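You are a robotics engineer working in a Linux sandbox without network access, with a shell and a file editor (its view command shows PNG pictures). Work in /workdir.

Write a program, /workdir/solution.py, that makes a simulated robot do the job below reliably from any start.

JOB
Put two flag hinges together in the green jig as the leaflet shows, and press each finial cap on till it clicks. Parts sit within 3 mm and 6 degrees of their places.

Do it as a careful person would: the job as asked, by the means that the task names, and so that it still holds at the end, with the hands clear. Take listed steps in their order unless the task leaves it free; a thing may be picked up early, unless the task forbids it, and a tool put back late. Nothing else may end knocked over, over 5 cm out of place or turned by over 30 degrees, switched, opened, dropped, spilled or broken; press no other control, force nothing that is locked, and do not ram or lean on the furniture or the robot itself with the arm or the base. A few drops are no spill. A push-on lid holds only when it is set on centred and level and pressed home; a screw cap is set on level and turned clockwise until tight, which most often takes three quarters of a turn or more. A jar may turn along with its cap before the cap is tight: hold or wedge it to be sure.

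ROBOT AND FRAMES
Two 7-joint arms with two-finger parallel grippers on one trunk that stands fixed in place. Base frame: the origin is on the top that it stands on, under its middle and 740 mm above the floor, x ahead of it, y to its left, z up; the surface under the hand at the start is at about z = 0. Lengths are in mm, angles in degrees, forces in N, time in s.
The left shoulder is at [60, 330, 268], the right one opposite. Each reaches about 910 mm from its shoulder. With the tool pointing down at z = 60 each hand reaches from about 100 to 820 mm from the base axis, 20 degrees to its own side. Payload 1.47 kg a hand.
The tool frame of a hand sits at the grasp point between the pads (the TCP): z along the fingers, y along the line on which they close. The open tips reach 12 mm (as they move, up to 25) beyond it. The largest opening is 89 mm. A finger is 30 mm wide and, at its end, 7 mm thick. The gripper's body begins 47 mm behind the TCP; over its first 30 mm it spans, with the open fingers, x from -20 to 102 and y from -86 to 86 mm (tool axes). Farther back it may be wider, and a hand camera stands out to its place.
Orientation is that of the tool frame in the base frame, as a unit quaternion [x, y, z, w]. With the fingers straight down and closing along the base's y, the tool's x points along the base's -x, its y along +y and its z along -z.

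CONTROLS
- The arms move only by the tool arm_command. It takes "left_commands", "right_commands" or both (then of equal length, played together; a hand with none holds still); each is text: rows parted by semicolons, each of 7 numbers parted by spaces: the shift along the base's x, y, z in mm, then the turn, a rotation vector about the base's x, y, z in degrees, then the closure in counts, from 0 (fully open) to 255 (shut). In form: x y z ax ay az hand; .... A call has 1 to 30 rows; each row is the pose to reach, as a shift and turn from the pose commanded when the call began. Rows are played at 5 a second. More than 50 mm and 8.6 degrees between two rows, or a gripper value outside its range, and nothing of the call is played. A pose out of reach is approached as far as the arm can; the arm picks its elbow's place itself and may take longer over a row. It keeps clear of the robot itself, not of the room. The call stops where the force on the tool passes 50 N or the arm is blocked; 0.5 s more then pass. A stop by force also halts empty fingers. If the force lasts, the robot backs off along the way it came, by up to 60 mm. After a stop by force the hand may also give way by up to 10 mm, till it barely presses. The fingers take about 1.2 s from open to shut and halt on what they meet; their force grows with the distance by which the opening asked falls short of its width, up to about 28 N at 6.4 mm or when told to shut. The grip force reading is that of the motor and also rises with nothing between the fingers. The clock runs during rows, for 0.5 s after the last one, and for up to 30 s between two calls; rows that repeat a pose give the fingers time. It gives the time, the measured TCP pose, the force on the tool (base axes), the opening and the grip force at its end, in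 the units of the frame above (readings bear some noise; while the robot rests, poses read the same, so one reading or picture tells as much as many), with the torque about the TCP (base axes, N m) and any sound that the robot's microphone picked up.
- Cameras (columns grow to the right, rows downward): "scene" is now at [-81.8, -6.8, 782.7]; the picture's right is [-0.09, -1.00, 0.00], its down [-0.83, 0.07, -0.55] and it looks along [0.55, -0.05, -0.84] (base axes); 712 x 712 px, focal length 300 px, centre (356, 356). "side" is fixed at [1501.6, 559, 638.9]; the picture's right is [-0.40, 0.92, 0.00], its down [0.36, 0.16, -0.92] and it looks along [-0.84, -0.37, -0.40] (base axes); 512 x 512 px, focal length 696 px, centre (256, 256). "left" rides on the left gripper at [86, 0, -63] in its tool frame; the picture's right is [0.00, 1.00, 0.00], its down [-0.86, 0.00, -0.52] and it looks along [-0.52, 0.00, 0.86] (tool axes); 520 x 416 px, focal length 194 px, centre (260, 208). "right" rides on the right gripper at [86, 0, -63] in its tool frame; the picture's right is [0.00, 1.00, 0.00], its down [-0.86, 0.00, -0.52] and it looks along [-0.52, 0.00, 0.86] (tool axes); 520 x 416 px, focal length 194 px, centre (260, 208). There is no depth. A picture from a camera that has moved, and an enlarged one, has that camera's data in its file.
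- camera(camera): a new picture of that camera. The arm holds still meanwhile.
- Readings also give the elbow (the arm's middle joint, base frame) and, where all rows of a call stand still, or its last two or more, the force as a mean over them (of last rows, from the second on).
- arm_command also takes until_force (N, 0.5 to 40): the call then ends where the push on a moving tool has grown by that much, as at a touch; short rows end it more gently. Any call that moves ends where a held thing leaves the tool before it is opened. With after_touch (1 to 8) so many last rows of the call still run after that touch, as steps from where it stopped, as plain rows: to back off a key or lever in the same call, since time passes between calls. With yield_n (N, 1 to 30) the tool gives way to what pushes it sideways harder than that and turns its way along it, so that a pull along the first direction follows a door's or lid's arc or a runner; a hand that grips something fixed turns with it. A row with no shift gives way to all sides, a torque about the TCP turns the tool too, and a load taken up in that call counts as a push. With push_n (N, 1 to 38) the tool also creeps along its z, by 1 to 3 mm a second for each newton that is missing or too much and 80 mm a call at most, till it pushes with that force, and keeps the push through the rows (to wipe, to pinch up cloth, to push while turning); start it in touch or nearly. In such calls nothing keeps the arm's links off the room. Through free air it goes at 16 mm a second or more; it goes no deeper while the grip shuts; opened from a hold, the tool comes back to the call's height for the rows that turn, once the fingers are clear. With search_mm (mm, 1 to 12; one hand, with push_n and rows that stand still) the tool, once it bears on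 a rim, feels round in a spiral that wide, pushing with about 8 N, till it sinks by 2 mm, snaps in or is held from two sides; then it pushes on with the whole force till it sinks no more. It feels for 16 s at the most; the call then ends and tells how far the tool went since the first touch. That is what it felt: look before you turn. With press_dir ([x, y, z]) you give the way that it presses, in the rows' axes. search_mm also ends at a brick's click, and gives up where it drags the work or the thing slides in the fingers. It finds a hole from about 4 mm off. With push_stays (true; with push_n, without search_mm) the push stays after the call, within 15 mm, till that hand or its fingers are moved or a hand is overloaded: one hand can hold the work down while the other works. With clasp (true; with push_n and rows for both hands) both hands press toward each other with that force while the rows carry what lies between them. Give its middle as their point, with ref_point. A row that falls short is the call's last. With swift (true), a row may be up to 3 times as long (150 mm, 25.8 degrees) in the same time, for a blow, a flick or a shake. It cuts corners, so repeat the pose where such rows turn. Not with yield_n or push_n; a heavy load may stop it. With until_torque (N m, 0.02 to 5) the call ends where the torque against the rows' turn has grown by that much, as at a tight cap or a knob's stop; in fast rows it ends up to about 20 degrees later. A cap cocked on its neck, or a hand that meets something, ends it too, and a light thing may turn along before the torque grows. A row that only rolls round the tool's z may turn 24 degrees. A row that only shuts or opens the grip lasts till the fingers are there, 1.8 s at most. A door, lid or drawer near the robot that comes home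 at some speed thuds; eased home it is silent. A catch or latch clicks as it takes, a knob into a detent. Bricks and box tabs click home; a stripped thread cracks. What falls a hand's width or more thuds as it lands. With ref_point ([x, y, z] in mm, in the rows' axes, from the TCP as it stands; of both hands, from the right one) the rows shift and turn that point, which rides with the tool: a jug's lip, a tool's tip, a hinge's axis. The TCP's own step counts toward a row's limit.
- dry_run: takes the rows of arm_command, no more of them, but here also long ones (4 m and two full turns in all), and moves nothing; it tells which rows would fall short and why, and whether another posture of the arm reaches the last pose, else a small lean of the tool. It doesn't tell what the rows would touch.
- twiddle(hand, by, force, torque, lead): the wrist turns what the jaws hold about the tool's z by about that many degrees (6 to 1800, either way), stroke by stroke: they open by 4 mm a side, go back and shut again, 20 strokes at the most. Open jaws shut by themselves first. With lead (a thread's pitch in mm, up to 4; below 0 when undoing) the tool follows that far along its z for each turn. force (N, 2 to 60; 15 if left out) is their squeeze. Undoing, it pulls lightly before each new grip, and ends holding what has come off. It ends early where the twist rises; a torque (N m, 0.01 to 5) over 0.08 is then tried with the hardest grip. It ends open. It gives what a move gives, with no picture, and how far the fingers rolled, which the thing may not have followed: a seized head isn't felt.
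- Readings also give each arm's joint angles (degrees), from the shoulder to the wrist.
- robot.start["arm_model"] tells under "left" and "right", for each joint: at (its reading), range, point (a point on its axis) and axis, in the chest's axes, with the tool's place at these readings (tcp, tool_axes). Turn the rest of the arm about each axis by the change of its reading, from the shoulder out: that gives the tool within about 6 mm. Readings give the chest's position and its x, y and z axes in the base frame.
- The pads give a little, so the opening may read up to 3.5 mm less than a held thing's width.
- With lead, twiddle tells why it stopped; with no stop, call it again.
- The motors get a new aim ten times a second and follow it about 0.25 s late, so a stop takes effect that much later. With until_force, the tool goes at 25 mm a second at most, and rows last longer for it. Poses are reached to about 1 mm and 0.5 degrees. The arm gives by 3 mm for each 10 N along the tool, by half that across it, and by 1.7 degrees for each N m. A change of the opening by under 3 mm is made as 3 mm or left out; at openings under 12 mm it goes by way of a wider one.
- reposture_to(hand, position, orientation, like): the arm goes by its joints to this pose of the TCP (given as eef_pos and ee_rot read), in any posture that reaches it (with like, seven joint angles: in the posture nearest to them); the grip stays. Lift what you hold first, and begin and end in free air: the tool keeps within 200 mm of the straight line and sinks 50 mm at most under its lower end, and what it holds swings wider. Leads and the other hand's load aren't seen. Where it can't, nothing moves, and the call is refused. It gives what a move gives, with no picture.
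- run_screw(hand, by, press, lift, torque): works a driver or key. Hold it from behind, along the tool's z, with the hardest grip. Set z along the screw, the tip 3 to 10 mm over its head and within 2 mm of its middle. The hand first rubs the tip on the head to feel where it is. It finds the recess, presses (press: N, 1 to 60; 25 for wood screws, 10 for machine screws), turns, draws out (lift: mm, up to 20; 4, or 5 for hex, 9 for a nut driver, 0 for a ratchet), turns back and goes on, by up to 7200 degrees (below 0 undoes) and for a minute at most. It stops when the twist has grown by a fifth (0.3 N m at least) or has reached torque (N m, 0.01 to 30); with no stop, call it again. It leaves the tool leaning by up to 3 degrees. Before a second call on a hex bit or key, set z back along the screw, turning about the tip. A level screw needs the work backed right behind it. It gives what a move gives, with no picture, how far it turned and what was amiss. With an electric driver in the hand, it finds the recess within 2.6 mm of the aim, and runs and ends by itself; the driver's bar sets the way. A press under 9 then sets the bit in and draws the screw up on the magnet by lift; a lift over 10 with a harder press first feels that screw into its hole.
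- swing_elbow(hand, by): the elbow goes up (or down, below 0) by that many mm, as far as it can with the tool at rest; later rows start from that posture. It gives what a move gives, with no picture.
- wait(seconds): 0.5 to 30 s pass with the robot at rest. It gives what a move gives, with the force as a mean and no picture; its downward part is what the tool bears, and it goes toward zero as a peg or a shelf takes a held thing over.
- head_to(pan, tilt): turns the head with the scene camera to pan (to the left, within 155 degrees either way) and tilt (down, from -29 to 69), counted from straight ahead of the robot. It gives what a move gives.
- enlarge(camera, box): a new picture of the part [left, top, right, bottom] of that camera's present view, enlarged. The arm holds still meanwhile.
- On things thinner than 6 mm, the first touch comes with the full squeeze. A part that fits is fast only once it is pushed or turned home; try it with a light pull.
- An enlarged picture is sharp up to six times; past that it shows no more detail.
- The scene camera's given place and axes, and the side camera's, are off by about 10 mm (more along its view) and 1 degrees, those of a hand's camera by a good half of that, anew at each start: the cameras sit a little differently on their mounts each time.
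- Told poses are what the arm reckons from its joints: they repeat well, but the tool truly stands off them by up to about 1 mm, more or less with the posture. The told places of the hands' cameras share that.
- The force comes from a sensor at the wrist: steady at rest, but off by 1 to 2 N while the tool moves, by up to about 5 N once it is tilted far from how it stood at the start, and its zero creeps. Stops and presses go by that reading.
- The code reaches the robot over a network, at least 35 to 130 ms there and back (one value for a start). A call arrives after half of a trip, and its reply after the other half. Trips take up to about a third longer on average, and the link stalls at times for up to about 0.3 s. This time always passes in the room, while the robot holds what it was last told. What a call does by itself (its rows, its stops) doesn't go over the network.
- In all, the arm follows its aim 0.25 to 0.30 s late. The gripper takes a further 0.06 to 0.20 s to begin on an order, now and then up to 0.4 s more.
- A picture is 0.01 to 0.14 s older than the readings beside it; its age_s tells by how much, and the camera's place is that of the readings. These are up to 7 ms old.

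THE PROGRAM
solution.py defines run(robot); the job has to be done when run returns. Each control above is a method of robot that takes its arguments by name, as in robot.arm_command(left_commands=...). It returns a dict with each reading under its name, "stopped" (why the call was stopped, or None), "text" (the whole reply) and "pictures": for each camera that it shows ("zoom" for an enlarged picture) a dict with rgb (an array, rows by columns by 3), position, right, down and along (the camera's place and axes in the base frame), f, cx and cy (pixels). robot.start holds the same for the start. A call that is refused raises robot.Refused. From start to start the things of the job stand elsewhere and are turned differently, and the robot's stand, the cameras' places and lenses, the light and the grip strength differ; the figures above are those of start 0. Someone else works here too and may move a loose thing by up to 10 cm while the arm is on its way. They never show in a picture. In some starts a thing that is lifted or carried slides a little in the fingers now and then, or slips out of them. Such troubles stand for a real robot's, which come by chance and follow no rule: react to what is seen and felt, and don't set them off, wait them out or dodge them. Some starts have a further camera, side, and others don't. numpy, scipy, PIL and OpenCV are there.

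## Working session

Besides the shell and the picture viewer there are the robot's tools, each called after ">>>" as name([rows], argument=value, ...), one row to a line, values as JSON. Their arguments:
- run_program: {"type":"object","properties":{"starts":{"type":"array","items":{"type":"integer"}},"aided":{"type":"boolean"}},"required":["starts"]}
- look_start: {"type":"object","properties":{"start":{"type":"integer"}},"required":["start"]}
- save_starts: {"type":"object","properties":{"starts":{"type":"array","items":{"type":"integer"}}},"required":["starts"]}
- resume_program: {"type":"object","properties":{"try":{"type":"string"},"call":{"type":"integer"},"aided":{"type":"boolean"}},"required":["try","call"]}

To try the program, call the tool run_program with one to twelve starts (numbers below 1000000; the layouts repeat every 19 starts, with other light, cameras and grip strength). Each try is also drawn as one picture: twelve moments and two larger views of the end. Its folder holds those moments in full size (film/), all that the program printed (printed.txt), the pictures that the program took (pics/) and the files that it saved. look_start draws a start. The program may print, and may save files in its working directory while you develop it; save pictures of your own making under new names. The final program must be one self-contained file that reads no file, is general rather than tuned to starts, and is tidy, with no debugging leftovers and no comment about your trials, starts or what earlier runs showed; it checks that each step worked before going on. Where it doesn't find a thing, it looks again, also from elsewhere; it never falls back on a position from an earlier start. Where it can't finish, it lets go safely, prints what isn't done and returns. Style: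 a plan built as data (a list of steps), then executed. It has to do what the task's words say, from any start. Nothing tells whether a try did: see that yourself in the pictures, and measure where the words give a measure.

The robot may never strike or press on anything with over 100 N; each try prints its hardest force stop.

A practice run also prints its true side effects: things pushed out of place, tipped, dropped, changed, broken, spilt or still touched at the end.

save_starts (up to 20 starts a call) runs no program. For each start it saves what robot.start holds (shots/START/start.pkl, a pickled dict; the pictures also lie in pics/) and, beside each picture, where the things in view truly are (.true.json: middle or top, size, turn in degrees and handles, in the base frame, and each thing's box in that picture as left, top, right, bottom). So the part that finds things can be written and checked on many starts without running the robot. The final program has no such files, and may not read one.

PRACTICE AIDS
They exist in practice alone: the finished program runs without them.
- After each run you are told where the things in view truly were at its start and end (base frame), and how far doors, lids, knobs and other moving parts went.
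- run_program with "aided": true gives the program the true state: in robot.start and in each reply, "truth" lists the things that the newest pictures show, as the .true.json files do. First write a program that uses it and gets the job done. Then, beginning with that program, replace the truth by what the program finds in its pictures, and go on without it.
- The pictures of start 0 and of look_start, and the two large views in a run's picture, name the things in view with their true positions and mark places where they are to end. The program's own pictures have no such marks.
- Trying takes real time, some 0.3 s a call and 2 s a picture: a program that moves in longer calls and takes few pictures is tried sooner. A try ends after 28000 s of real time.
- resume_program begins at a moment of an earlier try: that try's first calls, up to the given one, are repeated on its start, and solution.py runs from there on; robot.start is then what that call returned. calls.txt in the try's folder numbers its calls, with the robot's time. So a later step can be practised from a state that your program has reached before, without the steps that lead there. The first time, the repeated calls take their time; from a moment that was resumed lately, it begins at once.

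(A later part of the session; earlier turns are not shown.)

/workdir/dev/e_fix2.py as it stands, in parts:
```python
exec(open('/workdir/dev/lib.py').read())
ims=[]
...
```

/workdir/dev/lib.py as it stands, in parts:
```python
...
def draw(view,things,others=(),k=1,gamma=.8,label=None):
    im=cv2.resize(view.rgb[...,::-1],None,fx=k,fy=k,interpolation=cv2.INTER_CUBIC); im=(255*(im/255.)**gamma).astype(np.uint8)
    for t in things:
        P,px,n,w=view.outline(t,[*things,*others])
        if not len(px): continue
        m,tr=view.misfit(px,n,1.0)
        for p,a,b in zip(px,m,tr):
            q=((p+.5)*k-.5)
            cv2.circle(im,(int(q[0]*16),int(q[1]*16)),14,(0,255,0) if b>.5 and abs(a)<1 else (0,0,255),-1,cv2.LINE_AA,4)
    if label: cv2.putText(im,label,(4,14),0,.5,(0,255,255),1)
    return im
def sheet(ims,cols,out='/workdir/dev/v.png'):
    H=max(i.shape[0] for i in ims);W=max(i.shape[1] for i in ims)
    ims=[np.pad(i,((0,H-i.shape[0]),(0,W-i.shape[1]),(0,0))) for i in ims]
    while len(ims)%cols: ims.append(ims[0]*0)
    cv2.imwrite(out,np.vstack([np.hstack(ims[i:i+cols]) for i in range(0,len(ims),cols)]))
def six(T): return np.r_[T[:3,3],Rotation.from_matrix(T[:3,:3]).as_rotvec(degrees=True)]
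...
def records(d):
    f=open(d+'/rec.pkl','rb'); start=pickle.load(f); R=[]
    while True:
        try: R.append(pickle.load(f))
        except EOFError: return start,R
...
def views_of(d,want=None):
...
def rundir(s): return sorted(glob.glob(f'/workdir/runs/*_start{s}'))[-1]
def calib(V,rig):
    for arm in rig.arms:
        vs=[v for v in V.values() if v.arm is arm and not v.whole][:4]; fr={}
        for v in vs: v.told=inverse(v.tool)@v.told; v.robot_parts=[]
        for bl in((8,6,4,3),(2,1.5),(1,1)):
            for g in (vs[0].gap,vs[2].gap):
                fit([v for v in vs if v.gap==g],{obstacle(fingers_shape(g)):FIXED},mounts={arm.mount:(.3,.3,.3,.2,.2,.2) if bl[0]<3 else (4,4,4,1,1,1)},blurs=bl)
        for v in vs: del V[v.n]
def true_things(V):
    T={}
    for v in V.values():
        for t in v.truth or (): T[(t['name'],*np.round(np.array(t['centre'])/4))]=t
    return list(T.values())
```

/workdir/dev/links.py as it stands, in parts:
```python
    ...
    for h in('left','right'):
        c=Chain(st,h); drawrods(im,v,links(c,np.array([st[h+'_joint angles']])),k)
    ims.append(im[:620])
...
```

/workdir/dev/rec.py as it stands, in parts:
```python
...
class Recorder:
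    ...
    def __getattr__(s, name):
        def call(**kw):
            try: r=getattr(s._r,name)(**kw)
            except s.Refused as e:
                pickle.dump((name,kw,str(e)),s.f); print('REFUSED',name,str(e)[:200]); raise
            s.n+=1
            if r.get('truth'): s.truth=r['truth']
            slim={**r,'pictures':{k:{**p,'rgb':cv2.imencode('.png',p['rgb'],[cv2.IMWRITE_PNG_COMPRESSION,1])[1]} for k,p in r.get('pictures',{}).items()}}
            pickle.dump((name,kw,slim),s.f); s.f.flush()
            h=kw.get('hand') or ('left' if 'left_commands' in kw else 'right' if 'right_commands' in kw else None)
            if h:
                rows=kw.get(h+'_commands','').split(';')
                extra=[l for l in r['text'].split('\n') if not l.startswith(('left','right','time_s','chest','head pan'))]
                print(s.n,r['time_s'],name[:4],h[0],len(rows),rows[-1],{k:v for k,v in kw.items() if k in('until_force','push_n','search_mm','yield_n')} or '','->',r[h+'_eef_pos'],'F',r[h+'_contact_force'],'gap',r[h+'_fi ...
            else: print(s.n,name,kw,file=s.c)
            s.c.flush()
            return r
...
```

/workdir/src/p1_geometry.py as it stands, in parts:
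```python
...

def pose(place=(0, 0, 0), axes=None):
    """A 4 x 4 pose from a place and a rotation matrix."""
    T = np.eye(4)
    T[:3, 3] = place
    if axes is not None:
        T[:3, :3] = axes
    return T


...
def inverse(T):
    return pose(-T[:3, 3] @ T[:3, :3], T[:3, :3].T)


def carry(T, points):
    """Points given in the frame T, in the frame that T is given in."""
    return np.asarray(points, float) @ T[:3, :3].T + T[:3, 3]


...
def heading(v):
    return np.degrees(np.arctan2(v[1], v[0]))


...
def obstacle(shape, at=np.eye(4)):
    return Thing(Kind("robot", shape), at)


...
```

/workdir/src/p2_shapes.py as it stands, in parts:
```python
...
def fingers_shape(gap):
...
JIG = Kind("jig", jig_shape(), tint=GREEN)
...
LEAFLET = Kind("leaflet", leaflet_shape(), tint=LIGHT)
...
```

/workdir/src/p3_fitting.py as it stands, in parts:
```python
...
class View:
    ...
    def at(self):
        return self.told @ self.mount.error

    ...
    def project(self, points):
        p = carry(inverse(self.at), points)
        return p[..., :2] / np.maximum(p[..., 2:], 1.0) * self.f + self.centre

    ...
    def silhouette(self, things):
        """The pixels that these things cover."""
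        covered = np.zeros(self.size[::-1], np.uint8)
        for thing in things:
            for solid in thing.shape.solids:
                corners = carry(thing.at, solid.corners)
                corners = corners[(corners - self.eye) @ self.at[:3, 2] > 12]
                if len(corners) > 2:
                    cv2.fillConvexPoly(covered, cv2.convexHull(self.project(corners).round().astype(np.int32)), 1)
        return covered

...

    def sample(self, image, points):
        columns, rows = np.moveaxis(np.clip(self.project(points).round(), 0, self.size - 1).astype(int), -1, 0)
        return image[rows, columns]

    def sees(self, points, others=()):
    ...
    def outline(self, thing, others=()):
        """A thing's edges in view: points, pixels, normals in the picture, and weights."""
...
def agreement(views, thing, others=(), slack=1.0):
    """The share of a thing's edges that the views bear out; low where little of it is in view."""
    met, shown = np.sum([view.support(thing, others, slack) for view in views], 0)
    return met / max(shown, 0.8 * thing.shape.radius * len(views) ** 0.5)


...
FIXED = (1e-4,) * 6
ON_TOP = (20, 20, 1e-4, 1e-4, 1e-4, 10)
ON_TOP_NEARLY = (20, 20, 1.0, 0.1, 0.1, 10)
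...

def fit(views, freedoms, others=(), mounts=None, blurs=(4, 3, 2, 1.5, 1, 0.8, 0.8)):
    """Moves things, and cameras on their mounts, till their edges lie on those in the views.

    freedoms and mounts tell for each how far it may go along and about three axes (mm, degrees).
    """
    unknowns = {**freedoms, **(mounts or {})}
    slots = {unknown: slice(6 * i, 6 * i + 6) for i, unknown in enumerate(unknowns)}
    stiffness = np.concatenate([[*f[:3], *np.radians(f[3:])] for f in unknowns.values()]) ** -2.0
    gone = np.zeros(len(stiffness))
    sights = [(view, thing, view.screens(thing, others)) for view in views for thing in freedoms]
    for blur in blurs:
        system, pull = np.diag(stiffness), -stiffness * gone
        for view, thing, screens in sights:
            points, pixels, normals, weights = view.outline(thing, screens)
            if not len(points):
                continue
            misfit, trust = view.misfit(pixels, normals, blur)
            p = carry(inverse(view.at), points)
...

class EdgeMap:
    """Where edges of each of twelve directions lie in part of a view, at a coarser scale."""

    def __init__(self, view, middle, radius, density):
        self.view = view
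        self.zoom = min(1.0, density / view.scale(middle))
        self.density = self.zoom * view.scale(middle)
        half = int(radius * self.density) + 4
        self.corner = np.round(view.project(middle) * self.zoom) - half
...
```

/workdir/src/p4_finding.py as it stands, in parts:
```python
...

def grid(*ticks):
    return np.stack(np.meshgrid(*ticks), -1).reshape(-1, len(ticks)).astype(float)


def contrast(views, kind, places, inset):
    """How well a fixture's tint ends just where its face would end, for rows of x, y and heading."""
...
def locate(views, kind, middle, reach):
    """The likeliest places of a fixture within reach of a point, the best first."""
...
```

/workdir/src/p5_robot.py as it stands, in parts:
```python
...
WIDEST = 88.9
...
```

View /workdir/dev/v.png

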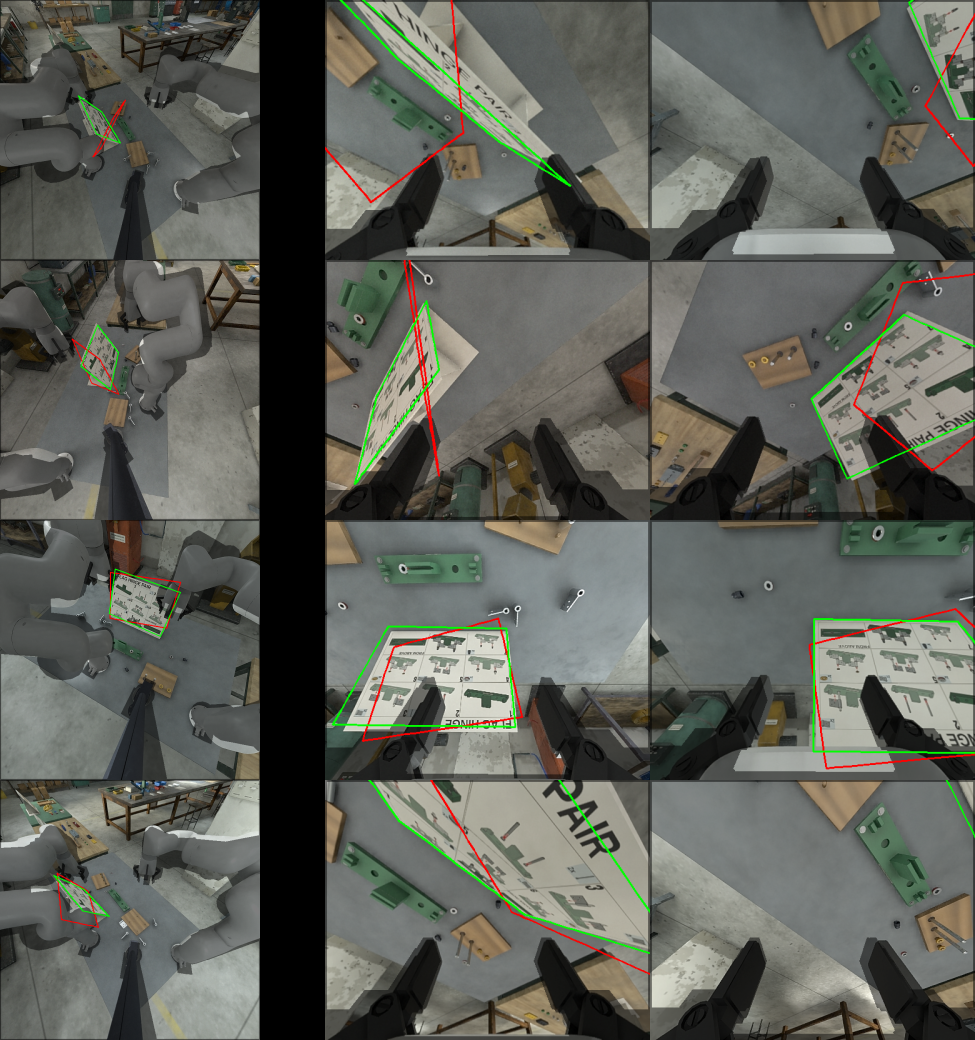

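```bash
cd /workdir && cat > /tmp/a.py <<'E'
exec(open('/workdir/dev/lib.py').read())
for s in (38,41,43,46,48,49,50,51,53,55):
    st,R=records(rundir(s))
    r=R[1][2]
    print(s,*[(np.round(st[h+'_eef_pos']),np.round(st[h+'_joint angles']),np.subtract(r[h+'_joint angles'],st[h+'_joint angles'])[[0,2]].round()) for h in('left','right')])
E
python3 /tmp/a.py | sed 's/array//g; s/ //g'
```

```text
38(([337.,200.,370.]),([61.,-37.,-23.,123.,-14.,92.,-139.]),([0.,1.]))(([434.,-161.,275.]),([83.,-22.,-51.,122.,-18.,73.,-141.]),([0.,4.]))
41(([356.,533.,349.]),([-55.,-24.,16.,120.,6.,84.,139.]),([-0.,-1.]))(([387.,60.,338.]),([45.,6.,6.,92.,-1.,82.,-129.]),([-0.,1.]))
43(([461.,-33.,351.]),([38.,13.,5.,80.,-1.,86.,-137.]),([0.,0.]))(([354.,-534.,373.]),([-55.,-24.,15.,115.,6.,88.,139.]),([0.,-0.]))
46(([372.,122.,314.]),([61.,-22.,-23.,123.,-8.,78.,-138.]),([0.,1.]))(([429.,-174.,289.]),([82.,-25.,-50.,122.,-20.,76.,-140.]),([0.,4.]))
48(([356.,502.,318.]),([-53.,-28.,18.,127.,8.,80.,141.]),([-0.,-1.]))(([319.,29.,375.]),([50.,-6.,4.,100.,0.,87.,-126.]),([-0.,0.]))
49(([318.,-36.,382.]),([50.,-5.,4.,97.,0.,88.,-125.]),([-0.,0.]))(([406.,-496.,297.]),([-61.,-22.,30.,124.,11.,75.,144.]),([-0.,-2.]))
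50(([444.,462.,302.]),([-76.,-23.,48.,119.,17.,77.,146.]),([-0.,-2.]))(([461.,43.,343.]),([40.,14.,4.,80.,-1.,86.,-136.]),([-0.,1.]))
51(([366.,453.,329.]),([-39.,-30.,13.,127.,6.,82.,152.]),([-0.,-1.]))(([386.,66.,360.]),([48.,8.,3.,86.,-0.,86.,-129.]),([-0.,0.]))
53(([425.,488.,378.]),([-48.,-16.,21.,108.,6.,87.,151.]),([0.,-0.]))(([463.,0.,368.]),([30.,10.,10.,82.,-2.,88.,-139.]),([0.,0.]))
55(([389.,346.,378.]),([81.,-55.,-44.,115.,-37.,107.,-141.]),([1.,1.]))(([462.,27.,324.]),([33.,12.,10.,86.,-2.,82.,-137.]),([0.,1.]))
```

```bash
cd /workdir && cat > /tmp/a.py <<'E'
exec(open('/workdir/dev/lib.py').read())
for s in (38,41,43,46,48,49,50,51,53,55):
    rig,V=views_of(rundir(s)); calib(V,rig)
    H=[v for v in V.values() if v.arm]; W=[v for v in H if v.whole]; T=[v for v in H if not v.whole]
    t0=time.time()
    J=locate(W[3:7],JIG,np.array([250,0]),600)[0]
    fit(W,{J:ON_TOP},blurs=(3,2,1)); fit(T,{J:ON_TOP_NEARLY}); a0=agreement(T,J); j0=six(J.at)
    e0={a:a.mount.error.copy() for a in rig.arms}
    L=locate(W[3:7],LEAFLET,J.middle,520)[0]; fit(W,{L:ON_TOP},blurs=(6,4,3,2,1.5,1)); 
    t=[t for t in true_things(V) if 'hinge pair' in t['name']][0]
    print(s,'jig',j0,'%.2f'%a0,'leaflet',carry(inverse(L.at),t['centre'])[:2],round((heading(L.at[:,0])-t['yaw']+180)%360-180),'%.2f'%agreement(W,L),'%.1fs'%(time.time()-t0))
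    fit(H,{J:ON_TOP_NEARLY},mounts={a.mount:(.5,.5,.5,.5,.5,.5) for a in rig.arms},blurs=(2,1.5,1,1))
    print('    %.2f'%agreement(T,J),*[six(inverse(e0[a])@a.mount.error) for a in rig.arms])
E
python3 /tmp/a.py
```

```text
38 jig [499.6    2.11  -0.94  -0.07  -0.    -5.63] 0.21 leaflet [-38.18 -36.37] -2 0.31 1.6s
    0.23 [0. 0. 0. 0. 0. 0.] [-0.6  -0.12 -0.61 -0.11  0.05 -0.  ]
41 jig [337.15 292.09  -1.57  -0.12  -0.1   41.6 ] 0.26 leaflet [ -7.47 -11.44] -1 0.33 1.6s
    0.28 [ 1.67 -1.83 -0.98 -0.26 -0.11 -0.28] [-0.5   0.37 -0.25 -0.5   0.27 -0.03]
43 jig [ 329.91 -297.06    1.     -0.25    0.52  137.9 ] 0.32 leaflet [13.35  4.96] 3 0.32 1.7s
    0.49 [0. 0. 0. 0. 0. 0.] [ 0.47  0.6  -0.55 -0.14  0.01  0.75]
46 jig [463.07  39.    -1.69   0.1    0.23   1.47] 0.16 leaflet [-32.07   5.22] -1 0.22 1.7s
    0.17 [0. 0. 0. 0. 0. 0.] [ 0.44 -0.51 -0.15  0.01 -0.15  0.02]
48 jig [275.27 300.66   0.53  -0.21  -0.64  90.02] 0.34 leaflet [-1.94  2.3 ] 1 0.42 1.5s
    0.34 [-0.07  0.06 -1.27  0.14 -0.13  0.03] [ 0.61  0.16 -2.17 -0.11 -0.21  0.1 ]
49 jig [ 345.27 -287.85   -1.71    0.07    0.27  130.86] 0.19 leaflet [-114.2     8.09] 24 0.14 1.6s
    0.20 [0. 0. 0. 0. 0. 0.] [-1.1   0.95  0.04  0.17  0.2  -0.18]
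50 jig [339.45 299.26  -3.83   0.67  -0.1   42.58] 0.32 leaflet [-2.88 -6.86] 0 0.39 1.6s
    0.42 [-2.56 -0.31 -0.69 -0.3   0.28  0.02] [ 0.2  -0.62 -0.17  0.    0.07 -0.4 ]
51 jig [226.37 255.75   4.04  -0.29   0.43  93.42] 0.24 leaflet [ 15.52 -11.72] 1 0.28 1.6s
    0.39 [-0.28 -0.07 -0.18  0.12 -0.   -0.23] [ 2.82 -0.73  2.12  0.34 -0.37  0.03]
53 jig [382.07 271.83   5.71  -0.38  -0.3   45.13] 0.43 leaflet [11.06 -4.8 ] 3 0.31 1.6s
    0.53 [-0.14 -0.14 -0.37  1.21  0.03  0.51] [ 1.66 -0.88  3.01 -0.06 -0.13  0.44]
55 jig [445.05 200.61   4.68   0.45  -0.56  44.76] 0.63 leaflet [-131.98 -135.02] 150 0.10 1.5s
    0.80 [ 0.21  0.06 -0.02 -0.2  -0.13  0.03] [ 0.71 -3.02  3.62 -0.92 -0.44 -0.22]
```

```bash
cd /workdir && cat > /tmp/a.py <<'E'
exec(open('/workdir/dev/lib.py').read())
s=46
rig,V=views_of(rundir(s)); C=[v for v in V.values() if v.arm is rig.arms[1] and not v.whole][:4]; calib(V,rig)
print([six(a.mount.error) for a in rig.arms])
H=[v for v in V.values() if v.arm]; W=[v for v in H if v.whole]; T=[v for v in H if not v.whole]
J=locate(W[3:7],JIG,np.array([250,0]),600)[0]
fit(W,{J:ON_TOP},blurs=(3,2,1)); fit(T,{J:ON_TOP_NEARLY})
L=locate(W[3:7],LEAFLET,J.middle,520)[0]; fit(W,{L:ON_TOP},blurs=(6,4,3,2,1.5,1)); 
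T.sort(key=lambda v:-len(v.outline(J)[0]))
sheet([draw(v,[obstacle(fingers_shape(v.gap))]) for v in C[1:3]]+[draw(v,[J,L]) for v in [W[4],W[5],T[0],T[1]]],3)
E
python3 /tmp/a.py
```

```text
[array([-0.54, -4.88, -8.85, -0.32,  0.86,  1.28]), array([-3.88,  0.28, -3.97,  1.19,  1.3 , -1.2 ])]
```

View /workdir/dev/v.png

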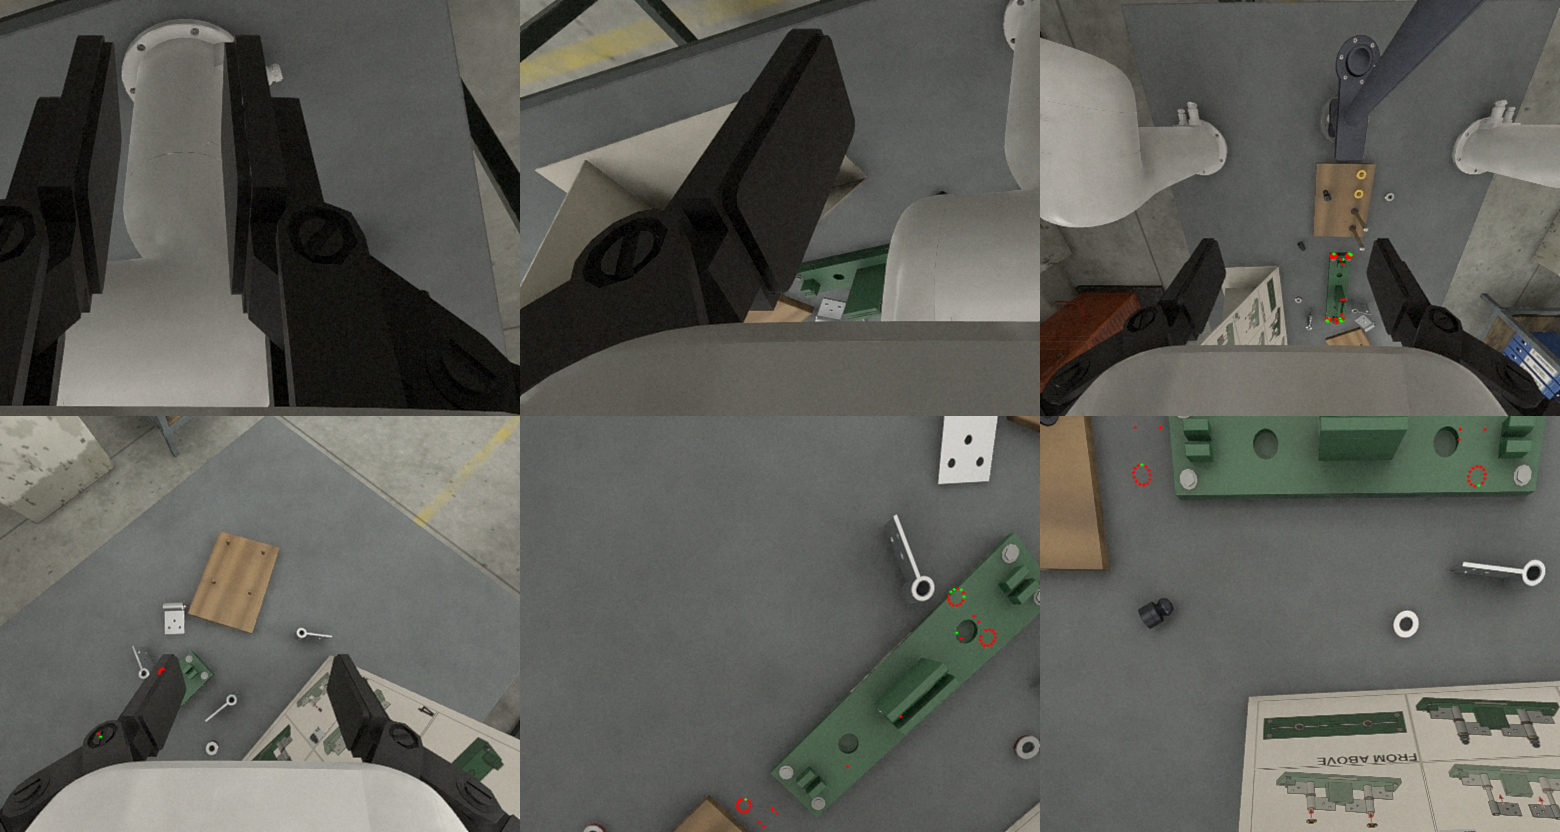

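```bash
cd /workdir && sed -i 's/P,px,n,w=view.outline(t,\[\*things,\*others\])/P,px,n,w=view.outline(t,view.screens(t,[*things,*others]))/' dev/lib.py && python3 /tmp/a.py
```

```text
[array([-0.54, -4.88, -8.85, -0.32,  0.86,  1.28]), array([-3.88,  0.28, -3.97,  1.19,  1.3 , -1.2 ])]
```

View /workdir/dev/v.png

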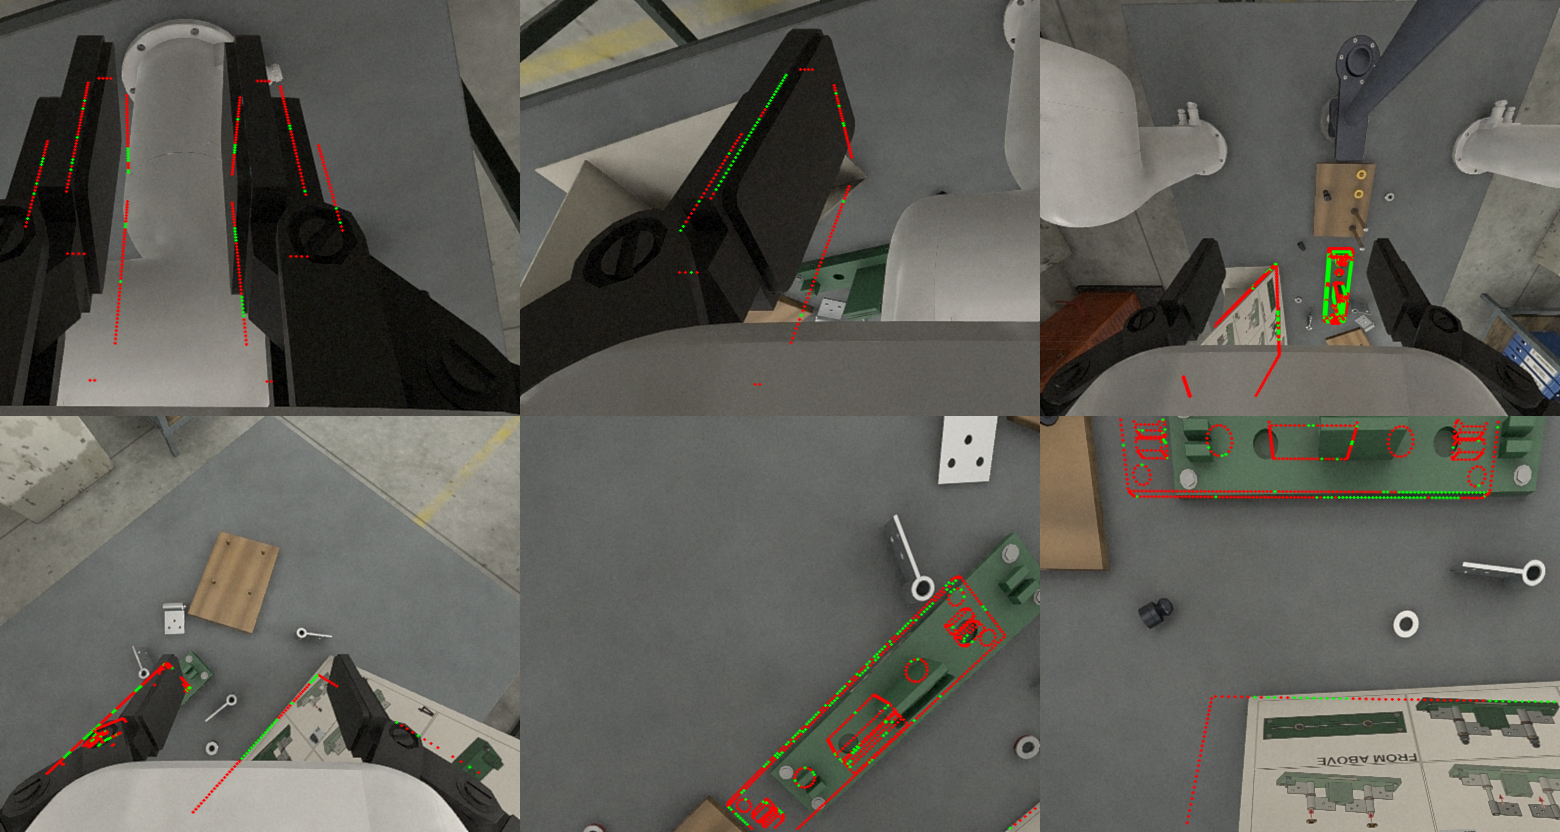

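```bash
cd /workdir && python3 - <<'E'
import re
p='src/p3_fitting.py'; s=open(p).read()
s=s.replace("cv2.fillConvexPoly(covered, cv2.convexHull(self.project(corners).round().astype(np.int32)), 1)","cv2.fillPoly(covered, [cv2.convexHull(self.project(corners).round().astype(np.int32))], 1)")
s=s.replace('''def fit(views, freedoms, others=(), mounts=None, blurs=(4, 3, 2, 1.5, 1, 0.8, 0.8)):''','''def fit(views, freedoms, others=(), mounts=None, blurs=(4, 3, 2, 1.5, 1, 0.8, 0.8), pairing=itertools.product):''')
s=s.replace("for view in views for thing in freedoms]","for view, thing in pairing(views, freedoms)]")
s=s.replace('''class EdgeMap:''','''def fit_mount(views, fingers):
    """Finds how a hand's camera sits from views of its fingers; tells how well they then agree."""
    mount, ticks = views[0].mount, np.arange(-13.0, 13.1)
    shifts, scores = grid(ticks, ticks, 1.5 * ticks), 0
    for view, thing in zip(views, fingers):
        points, _, normals, _ = (column[::3] for column in view.outline(thing))
        pixels = view.project(points - (shifts @ view.at[:3, :3].T)[:, None])
        shades = cv2.GaussianBlur(np.log(view.rgb.mean(-1) + 8), (0, 0), 2.5)
        sides = [view.read(shades, pixels + side * normals) for side in (-4, 4)]
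        scores += np.clip(np.abs(sides[0] - sides[1]), 0, 0.8).sum(1)
    mount.error = mount.error @ pose(shifts[np.argmax(scores)])
    fit(views, dict.fromkeys(fingers, FIXED), mounts={mount: (3, 3, 3, 1, 1, 1)}, pairing=zip)
    return np.mean([agreement([view], thing) for view, thing in zip(views, fingers)])


class EdgeMap:''')
s=s.replace('''    def sample(self, image, points):
        columns, rows = np.moveaxis(np.clip(self.project(points).round(), 0, self.size - 1).astype(int), -1, 0)
        return image[rows, columns]
''','''    def read(self, image, pixels):
        columns, rows = np.moveaxis(np.clip(pixels.round(), 0, self.size - 1).astype(int), -1, 0)
        return image[rows, columns]

    def sample(self, image, points):
        return self.read(image, self.project(points))
''')
open(p,'w').write(s)
p='src/p4_finding.py'; s=open(p).read()
g='''def grid(*ticks):
    return np.stack(np.meshgrid(*ticks), -1).reshape(-1, len(ticks)).astype(float)


'''
s=s.replace(g,''); open(p,'w').write(s)
p='src/p1_geometry.py'; s=open(p).read()
s=s.replace("def pose(place",g+"def pose(place"); open(p,'w').write(s)
p='dev/lib.py'; s=open(p).read()
a=s.index('def calib('); b=s.index('def true_things')
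s=s[:a]+'''def calib(V,rig,nominal=True):
    out=[]
    for arm in rig.arms:
        vs=[v for v in V.values() if v.arm is arm and not v.whole][:4]
        for v in vs:
            v.robot_parts=[]
            if nominal: v.gap=WIDEST*(1-round(255*(1-(22 if v.gap<50 else WIDEST)/WIDEST))/255)
        out.append(fit_mount(vs,[obstacle(fingers_shape(v.gap),v.tool) for v in vs]))
        for v in vs: del V[v.n]
    return np.array(out)
'''+s[b:]
open(p,'w').write(s)
E
cat > /tmp/b.py <<'E'
exec(open('/workdir/dev/lib.py').read())
for s in (38,41,43,46,48,49,50,51,53,55):
    rig,V=views_of(rundir(s)); gaps=[v.gap for v in V.values() if v.arm and not v.whole][:8:2]; t0=time.time(); c=calib(V,rig); t1=time.time()
    H=[v for v in V.values() if v.arm]; W=[v for v in H if v.whole]; T=[v for v in H if not v.whole]
    J=locate(W[3:7],JIG,np.array([250,0]),600)[0]
    fit(W,{J:ON_TOP},blurs=(3,2,1)); fit(T,{J:ON_TOP_NEARLY}); a0=agreement(T,J); j0=six(J.at)
    e0={a:a.mount.error.copy() for a in rig.arms}
    L=locate(W[3:7],LEAFLET,J.middle,520)[0]; fit(W,{L:ON_TOP},blurs=(6,4,3,2,1.5,1)); 
    t=[t for t in true_things(V) if 'hinge pair' in t['name']][-1]
    print(s,gaps,c,'jig',j0[2:5],'%.2f'%a0,'leaflet',carry(inverse(L.at),t['centre'])[:2],round((heading(L.at[:,0])-t['yaw']+180)%360-180),'%.2f'%agreement(W,L),'%.1fs'%(t1-t0))
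    fit(H,{J:ON_TOP_NEARLY},mounts={a.mount:(.5,.5,.5,.5,.5,.5) for a in rig.arms},blurs=(2,1.5,1,1))
    print('    %.2f'%agreement(T,J),six(e0[rig.arms[1]]),six(inverse(e0[rig.arms[1]])@rig.arms[1].mount.error))
E
python3 /tmp/b.py
```

```text
38 [22.0, 88.8, 22.0, 88.8] [0.81 0.92] jig [ 0.68 -0.27 -0.31] 0.84 leaflet [  2.27 -12.25] -1 0.58 1.3s
    0.86 [-4.07 -5.2   5.15  0.08  0.57  0.08] [-0.57  0.49  0.14 -0.03  0.08 -0.1 ]
41 [22.3, 88.7, 22.0, 88.7] [0.47 0.92] jig [-0.29 -0.06 -0.1 ] 0.44 leaflet [ 0.53 -1.34] 0 0.70 1.2s
    0.78 [ 0.59  1.69 -9.96 -0.03 -0.32 -0.05] [-0.19  0.14 -0.21  0.1   0.05 -0.09]
43 [21.6, 88.8, 22.0, 88.4] [0.83 0.8 ] jig [1.24 0.01 0.33] 0.38 leaflet [-0.72  0.74] 0 0.59 1.2s
    0.67 [ 0.98  6.96 -2.94 -0.21  0.02  0.16] [ 0.23  0.11  0.24  0.14  0.07 -0.  ]
46 [22.2, 88.9, 22.2, 88.9] [0.51 0.59] jig [0.05 0.31 0.08] 0.77 leaflet [ 0.13 -3.48] 0 0.49 1.1s
    0.85 [ 2.96  5.85 -8.53 -0.1  -0.41  0.01] [ 0.7  -0.49  0.21  0.08 -0.15  0.07]
48 [22.0, 88.9, 22.0, 88.5] [0.92 0.68] jig [-3.64  0.33  0.51] 0.45 leaflet [ -0.91 -10.45] -1 0.40 1.2s
    0.79 [  0.07   7.53 -14.2    1.27   0.36   0.01] [ 0.2  -2.15  0.62 -0.66 -0.07 -0.01]
49 [22.0, 88.5, 22.0, 88.8] [0.86 0.81] jig [ 1.56  0.7  -0.05] 0.60 leaflet [ 1.65 -1.48] 0 0.60 1.2s
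    0.74 [-1.47  1.51 10.97  0.16 -0.15 -0.54] [ 0.73 -0.15 -0.4  -0.09  0.06  0.02]
50 [22.4, 88.4, 21.6, 88.9] [0.57 0.74] jig [3.56 0.45 0.33] 0.62 leaflet [0.98 3.07] 0 0.65 1.2s
    0.71 [-1.61  1.8  13.24 -0.02 -0.08  0.41] [ 0.18  0.23  0.17 -0.27  0.11  0.04]
51 [22.0, 88.9, 22.0, 88.9] [0.74 0.81] jig [-0.29  0.04  0.13] 0.75 leaflet [ 0.08 -5.78] 2 0.44 1.3s
    0.81 [ 5.74  5.36  5.97 -0.17  0.36  0.06] [ 0.34 -0.85 -0.08 -0.06 -0.09  0.05]
53 [22.0, 88.5, 22.0, 88.9] [0.89 0.88] jig [-0.03 -0.09  0.07] 0.78 leaflet [  4.63 -13.03] 0 0.47 1.2s
    0.80 [ 6.29  0.32  6.37 -0.14  0.1   0.11] [-0.18 -1.08 -0.08 -0.15 -0.04  0.08]
55 [22.6, 88.8, 21.8, 88.8] [0.6  0.74] jig [-2.31 -0.66  0.38] 0.76 leaflet [ -36.32 -156.95] 121 0.10 1.2s
    0.75 [-0.96 -3.34  9.   -0.49 -0.25 -0.47] [ 1.2   3.69 -0.51  0.71 -0.04  0.09]
```

```bash
cd /workdir && cat > /tmp/a.py <<'E'
exec(open('/workdir/dev/lib.py').read())
ims=[]
for s,k in((41,0),(48,1),(55,1)):
    rig,V=views_of(rundir(s),range(40)); C=[v for v in V.values() if v.arm is rig.arms[k] and not v.whole][:4]; calib(V,rig)
    print(six(rig.arms[k].mount.error))
    ims+=[draw(v,[obstacle(fingers_shape(v.gap),v.tool)],gamma=.6) for v in C[1:]]
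sheet(ims,3)
E
python3 /tmp/a.py
```

```text
[-3.72  3.13 -9.89  0.18 -0.37 -0.02]
[  0.07   7.53 -14.2    1.27   0.36   0.01]
[-0.96 -3.34  9.   -0.49 -0.25 -0.47]
```

View /workdir/dev/v.png

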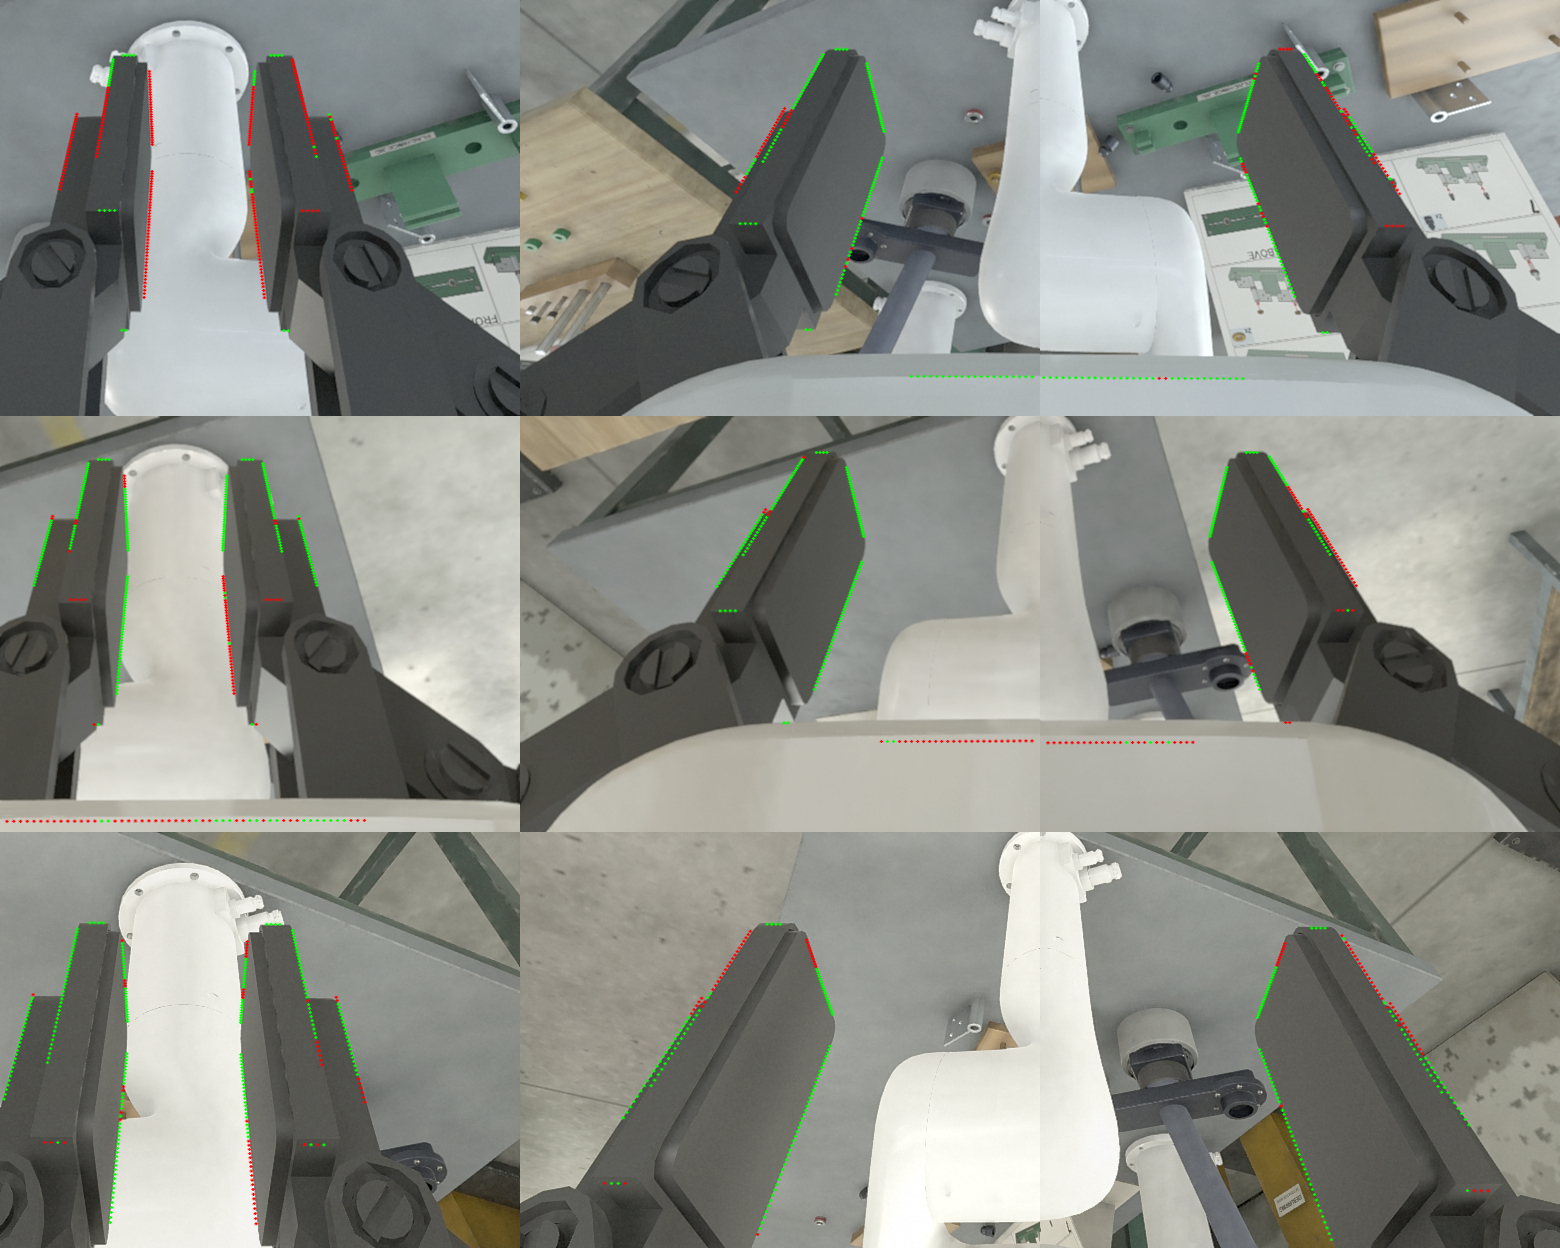

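```bash
cd /workdir && cat > /tmp/a.py <<'E'
exec(open('/workdir/dev/lib.py').read())
st,R=records(rundir(46))
for name,kw,r in R[26:29]:
    print(name,[k for k in r if not k.startswith('left')],r.get('right_eef_pos'),r.get('right_ee_rot'),{k:v for p in r.get('pictures',{}).values() for k,v in p.items() if k!='rgb'})
rig,V=views_of(rundir(46))
for v in V.values():
    if v.arm is rig.arms[1]: print(v.n,six(inverse(v.tool)@v.told))
E
python3 /tmp/a.py | head -18
```

```text
camera ['stopped', 'text', 'taken', 'truth', 'pictures'] None None {'position': array([ 683.8, -100.9,  469.6]), 'right': array([ 0.71, -0.71,  0.  ]), 'down': array([-0.65, -0.65,  0.39]), 'along': array([-0.28, -0.28, -0.92]), 'f': 193.6, 'cx': 260.0, 'cy': 208.0, 'age_s': 0.019}
enlarge ['stopped', 'text', '2.57 times; it has an f, cx and cy of its own', 'truth', 'pictures'] None None {'position': array([ 683.8, -101. ,  469.6]), 'right': array([ 0.71, -0.71,  0.  ]), 'down': array([-0.65, -0.65,  0.39]), 'along': array([-0.28, -0.28, -0.92]), 'f': 498.3, 'cx': 262.6, 'cy': 420.4, 'age_s': 0.046}
reposture_to ['stopped', 'text', 'time_s', 'right_eef_pos', 'right_ee_rot', 'right_contact_force', 'right_moment', 'right_finger_gap', 'right_gripper_force', 'right_joint angles', 'right_elbow', 'chest position', 'chest axes', 'head pan, tilt', 'truth', 'pictures'] [459.3, -175.0, 396.1] [0.705, 0.705, 0.049, -0.051] {}
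17 [ 85.98   0.5  -63.02 -24.35 -24.45  87.59]
18 [ 85.98   0.5  -63.02 -24.35 -24.45  87.59]
20 [ 85.94   0.41 -62.92 -24.36 -24.45  87.59]
21 [ 85.85   0.44 -62.92 -24.36 -24.45  87.59]
24 [ 85.97  -0.26 -63.48 -24.33 -24.48  87.64]
25 [ 85.87  -0.23 -63.62 -24.33 -24.48  87.64]
27 [ 86.09  -0.5  -63.1  -24.34 -24.43  87.63]
28 [ 86.02  -0.43 -63.11 -24.34 -24.43  87.63]
30 [ 86.32  -0.29 -62.74 -24.4  -24.45  87.65]
31 [ 86.23   0.01 -62.86 -24.39 -24.48  87.69]
33 [ 86.39   0.07 -63.16 -24.06 -24.34  87.63]
34 [ 86.41   0.07 -63.26 -23.93 -24.3   87.59]
36 [ 86.69  -0.14 -63.33 -24.34 -24.31  87.68]
37 [ 86.41  -0.14 -63.47 -24.32 -24.28  87.75]
39 [ 86.13  -0.23 -63.13 -24.42 -24.38  87.69]
```

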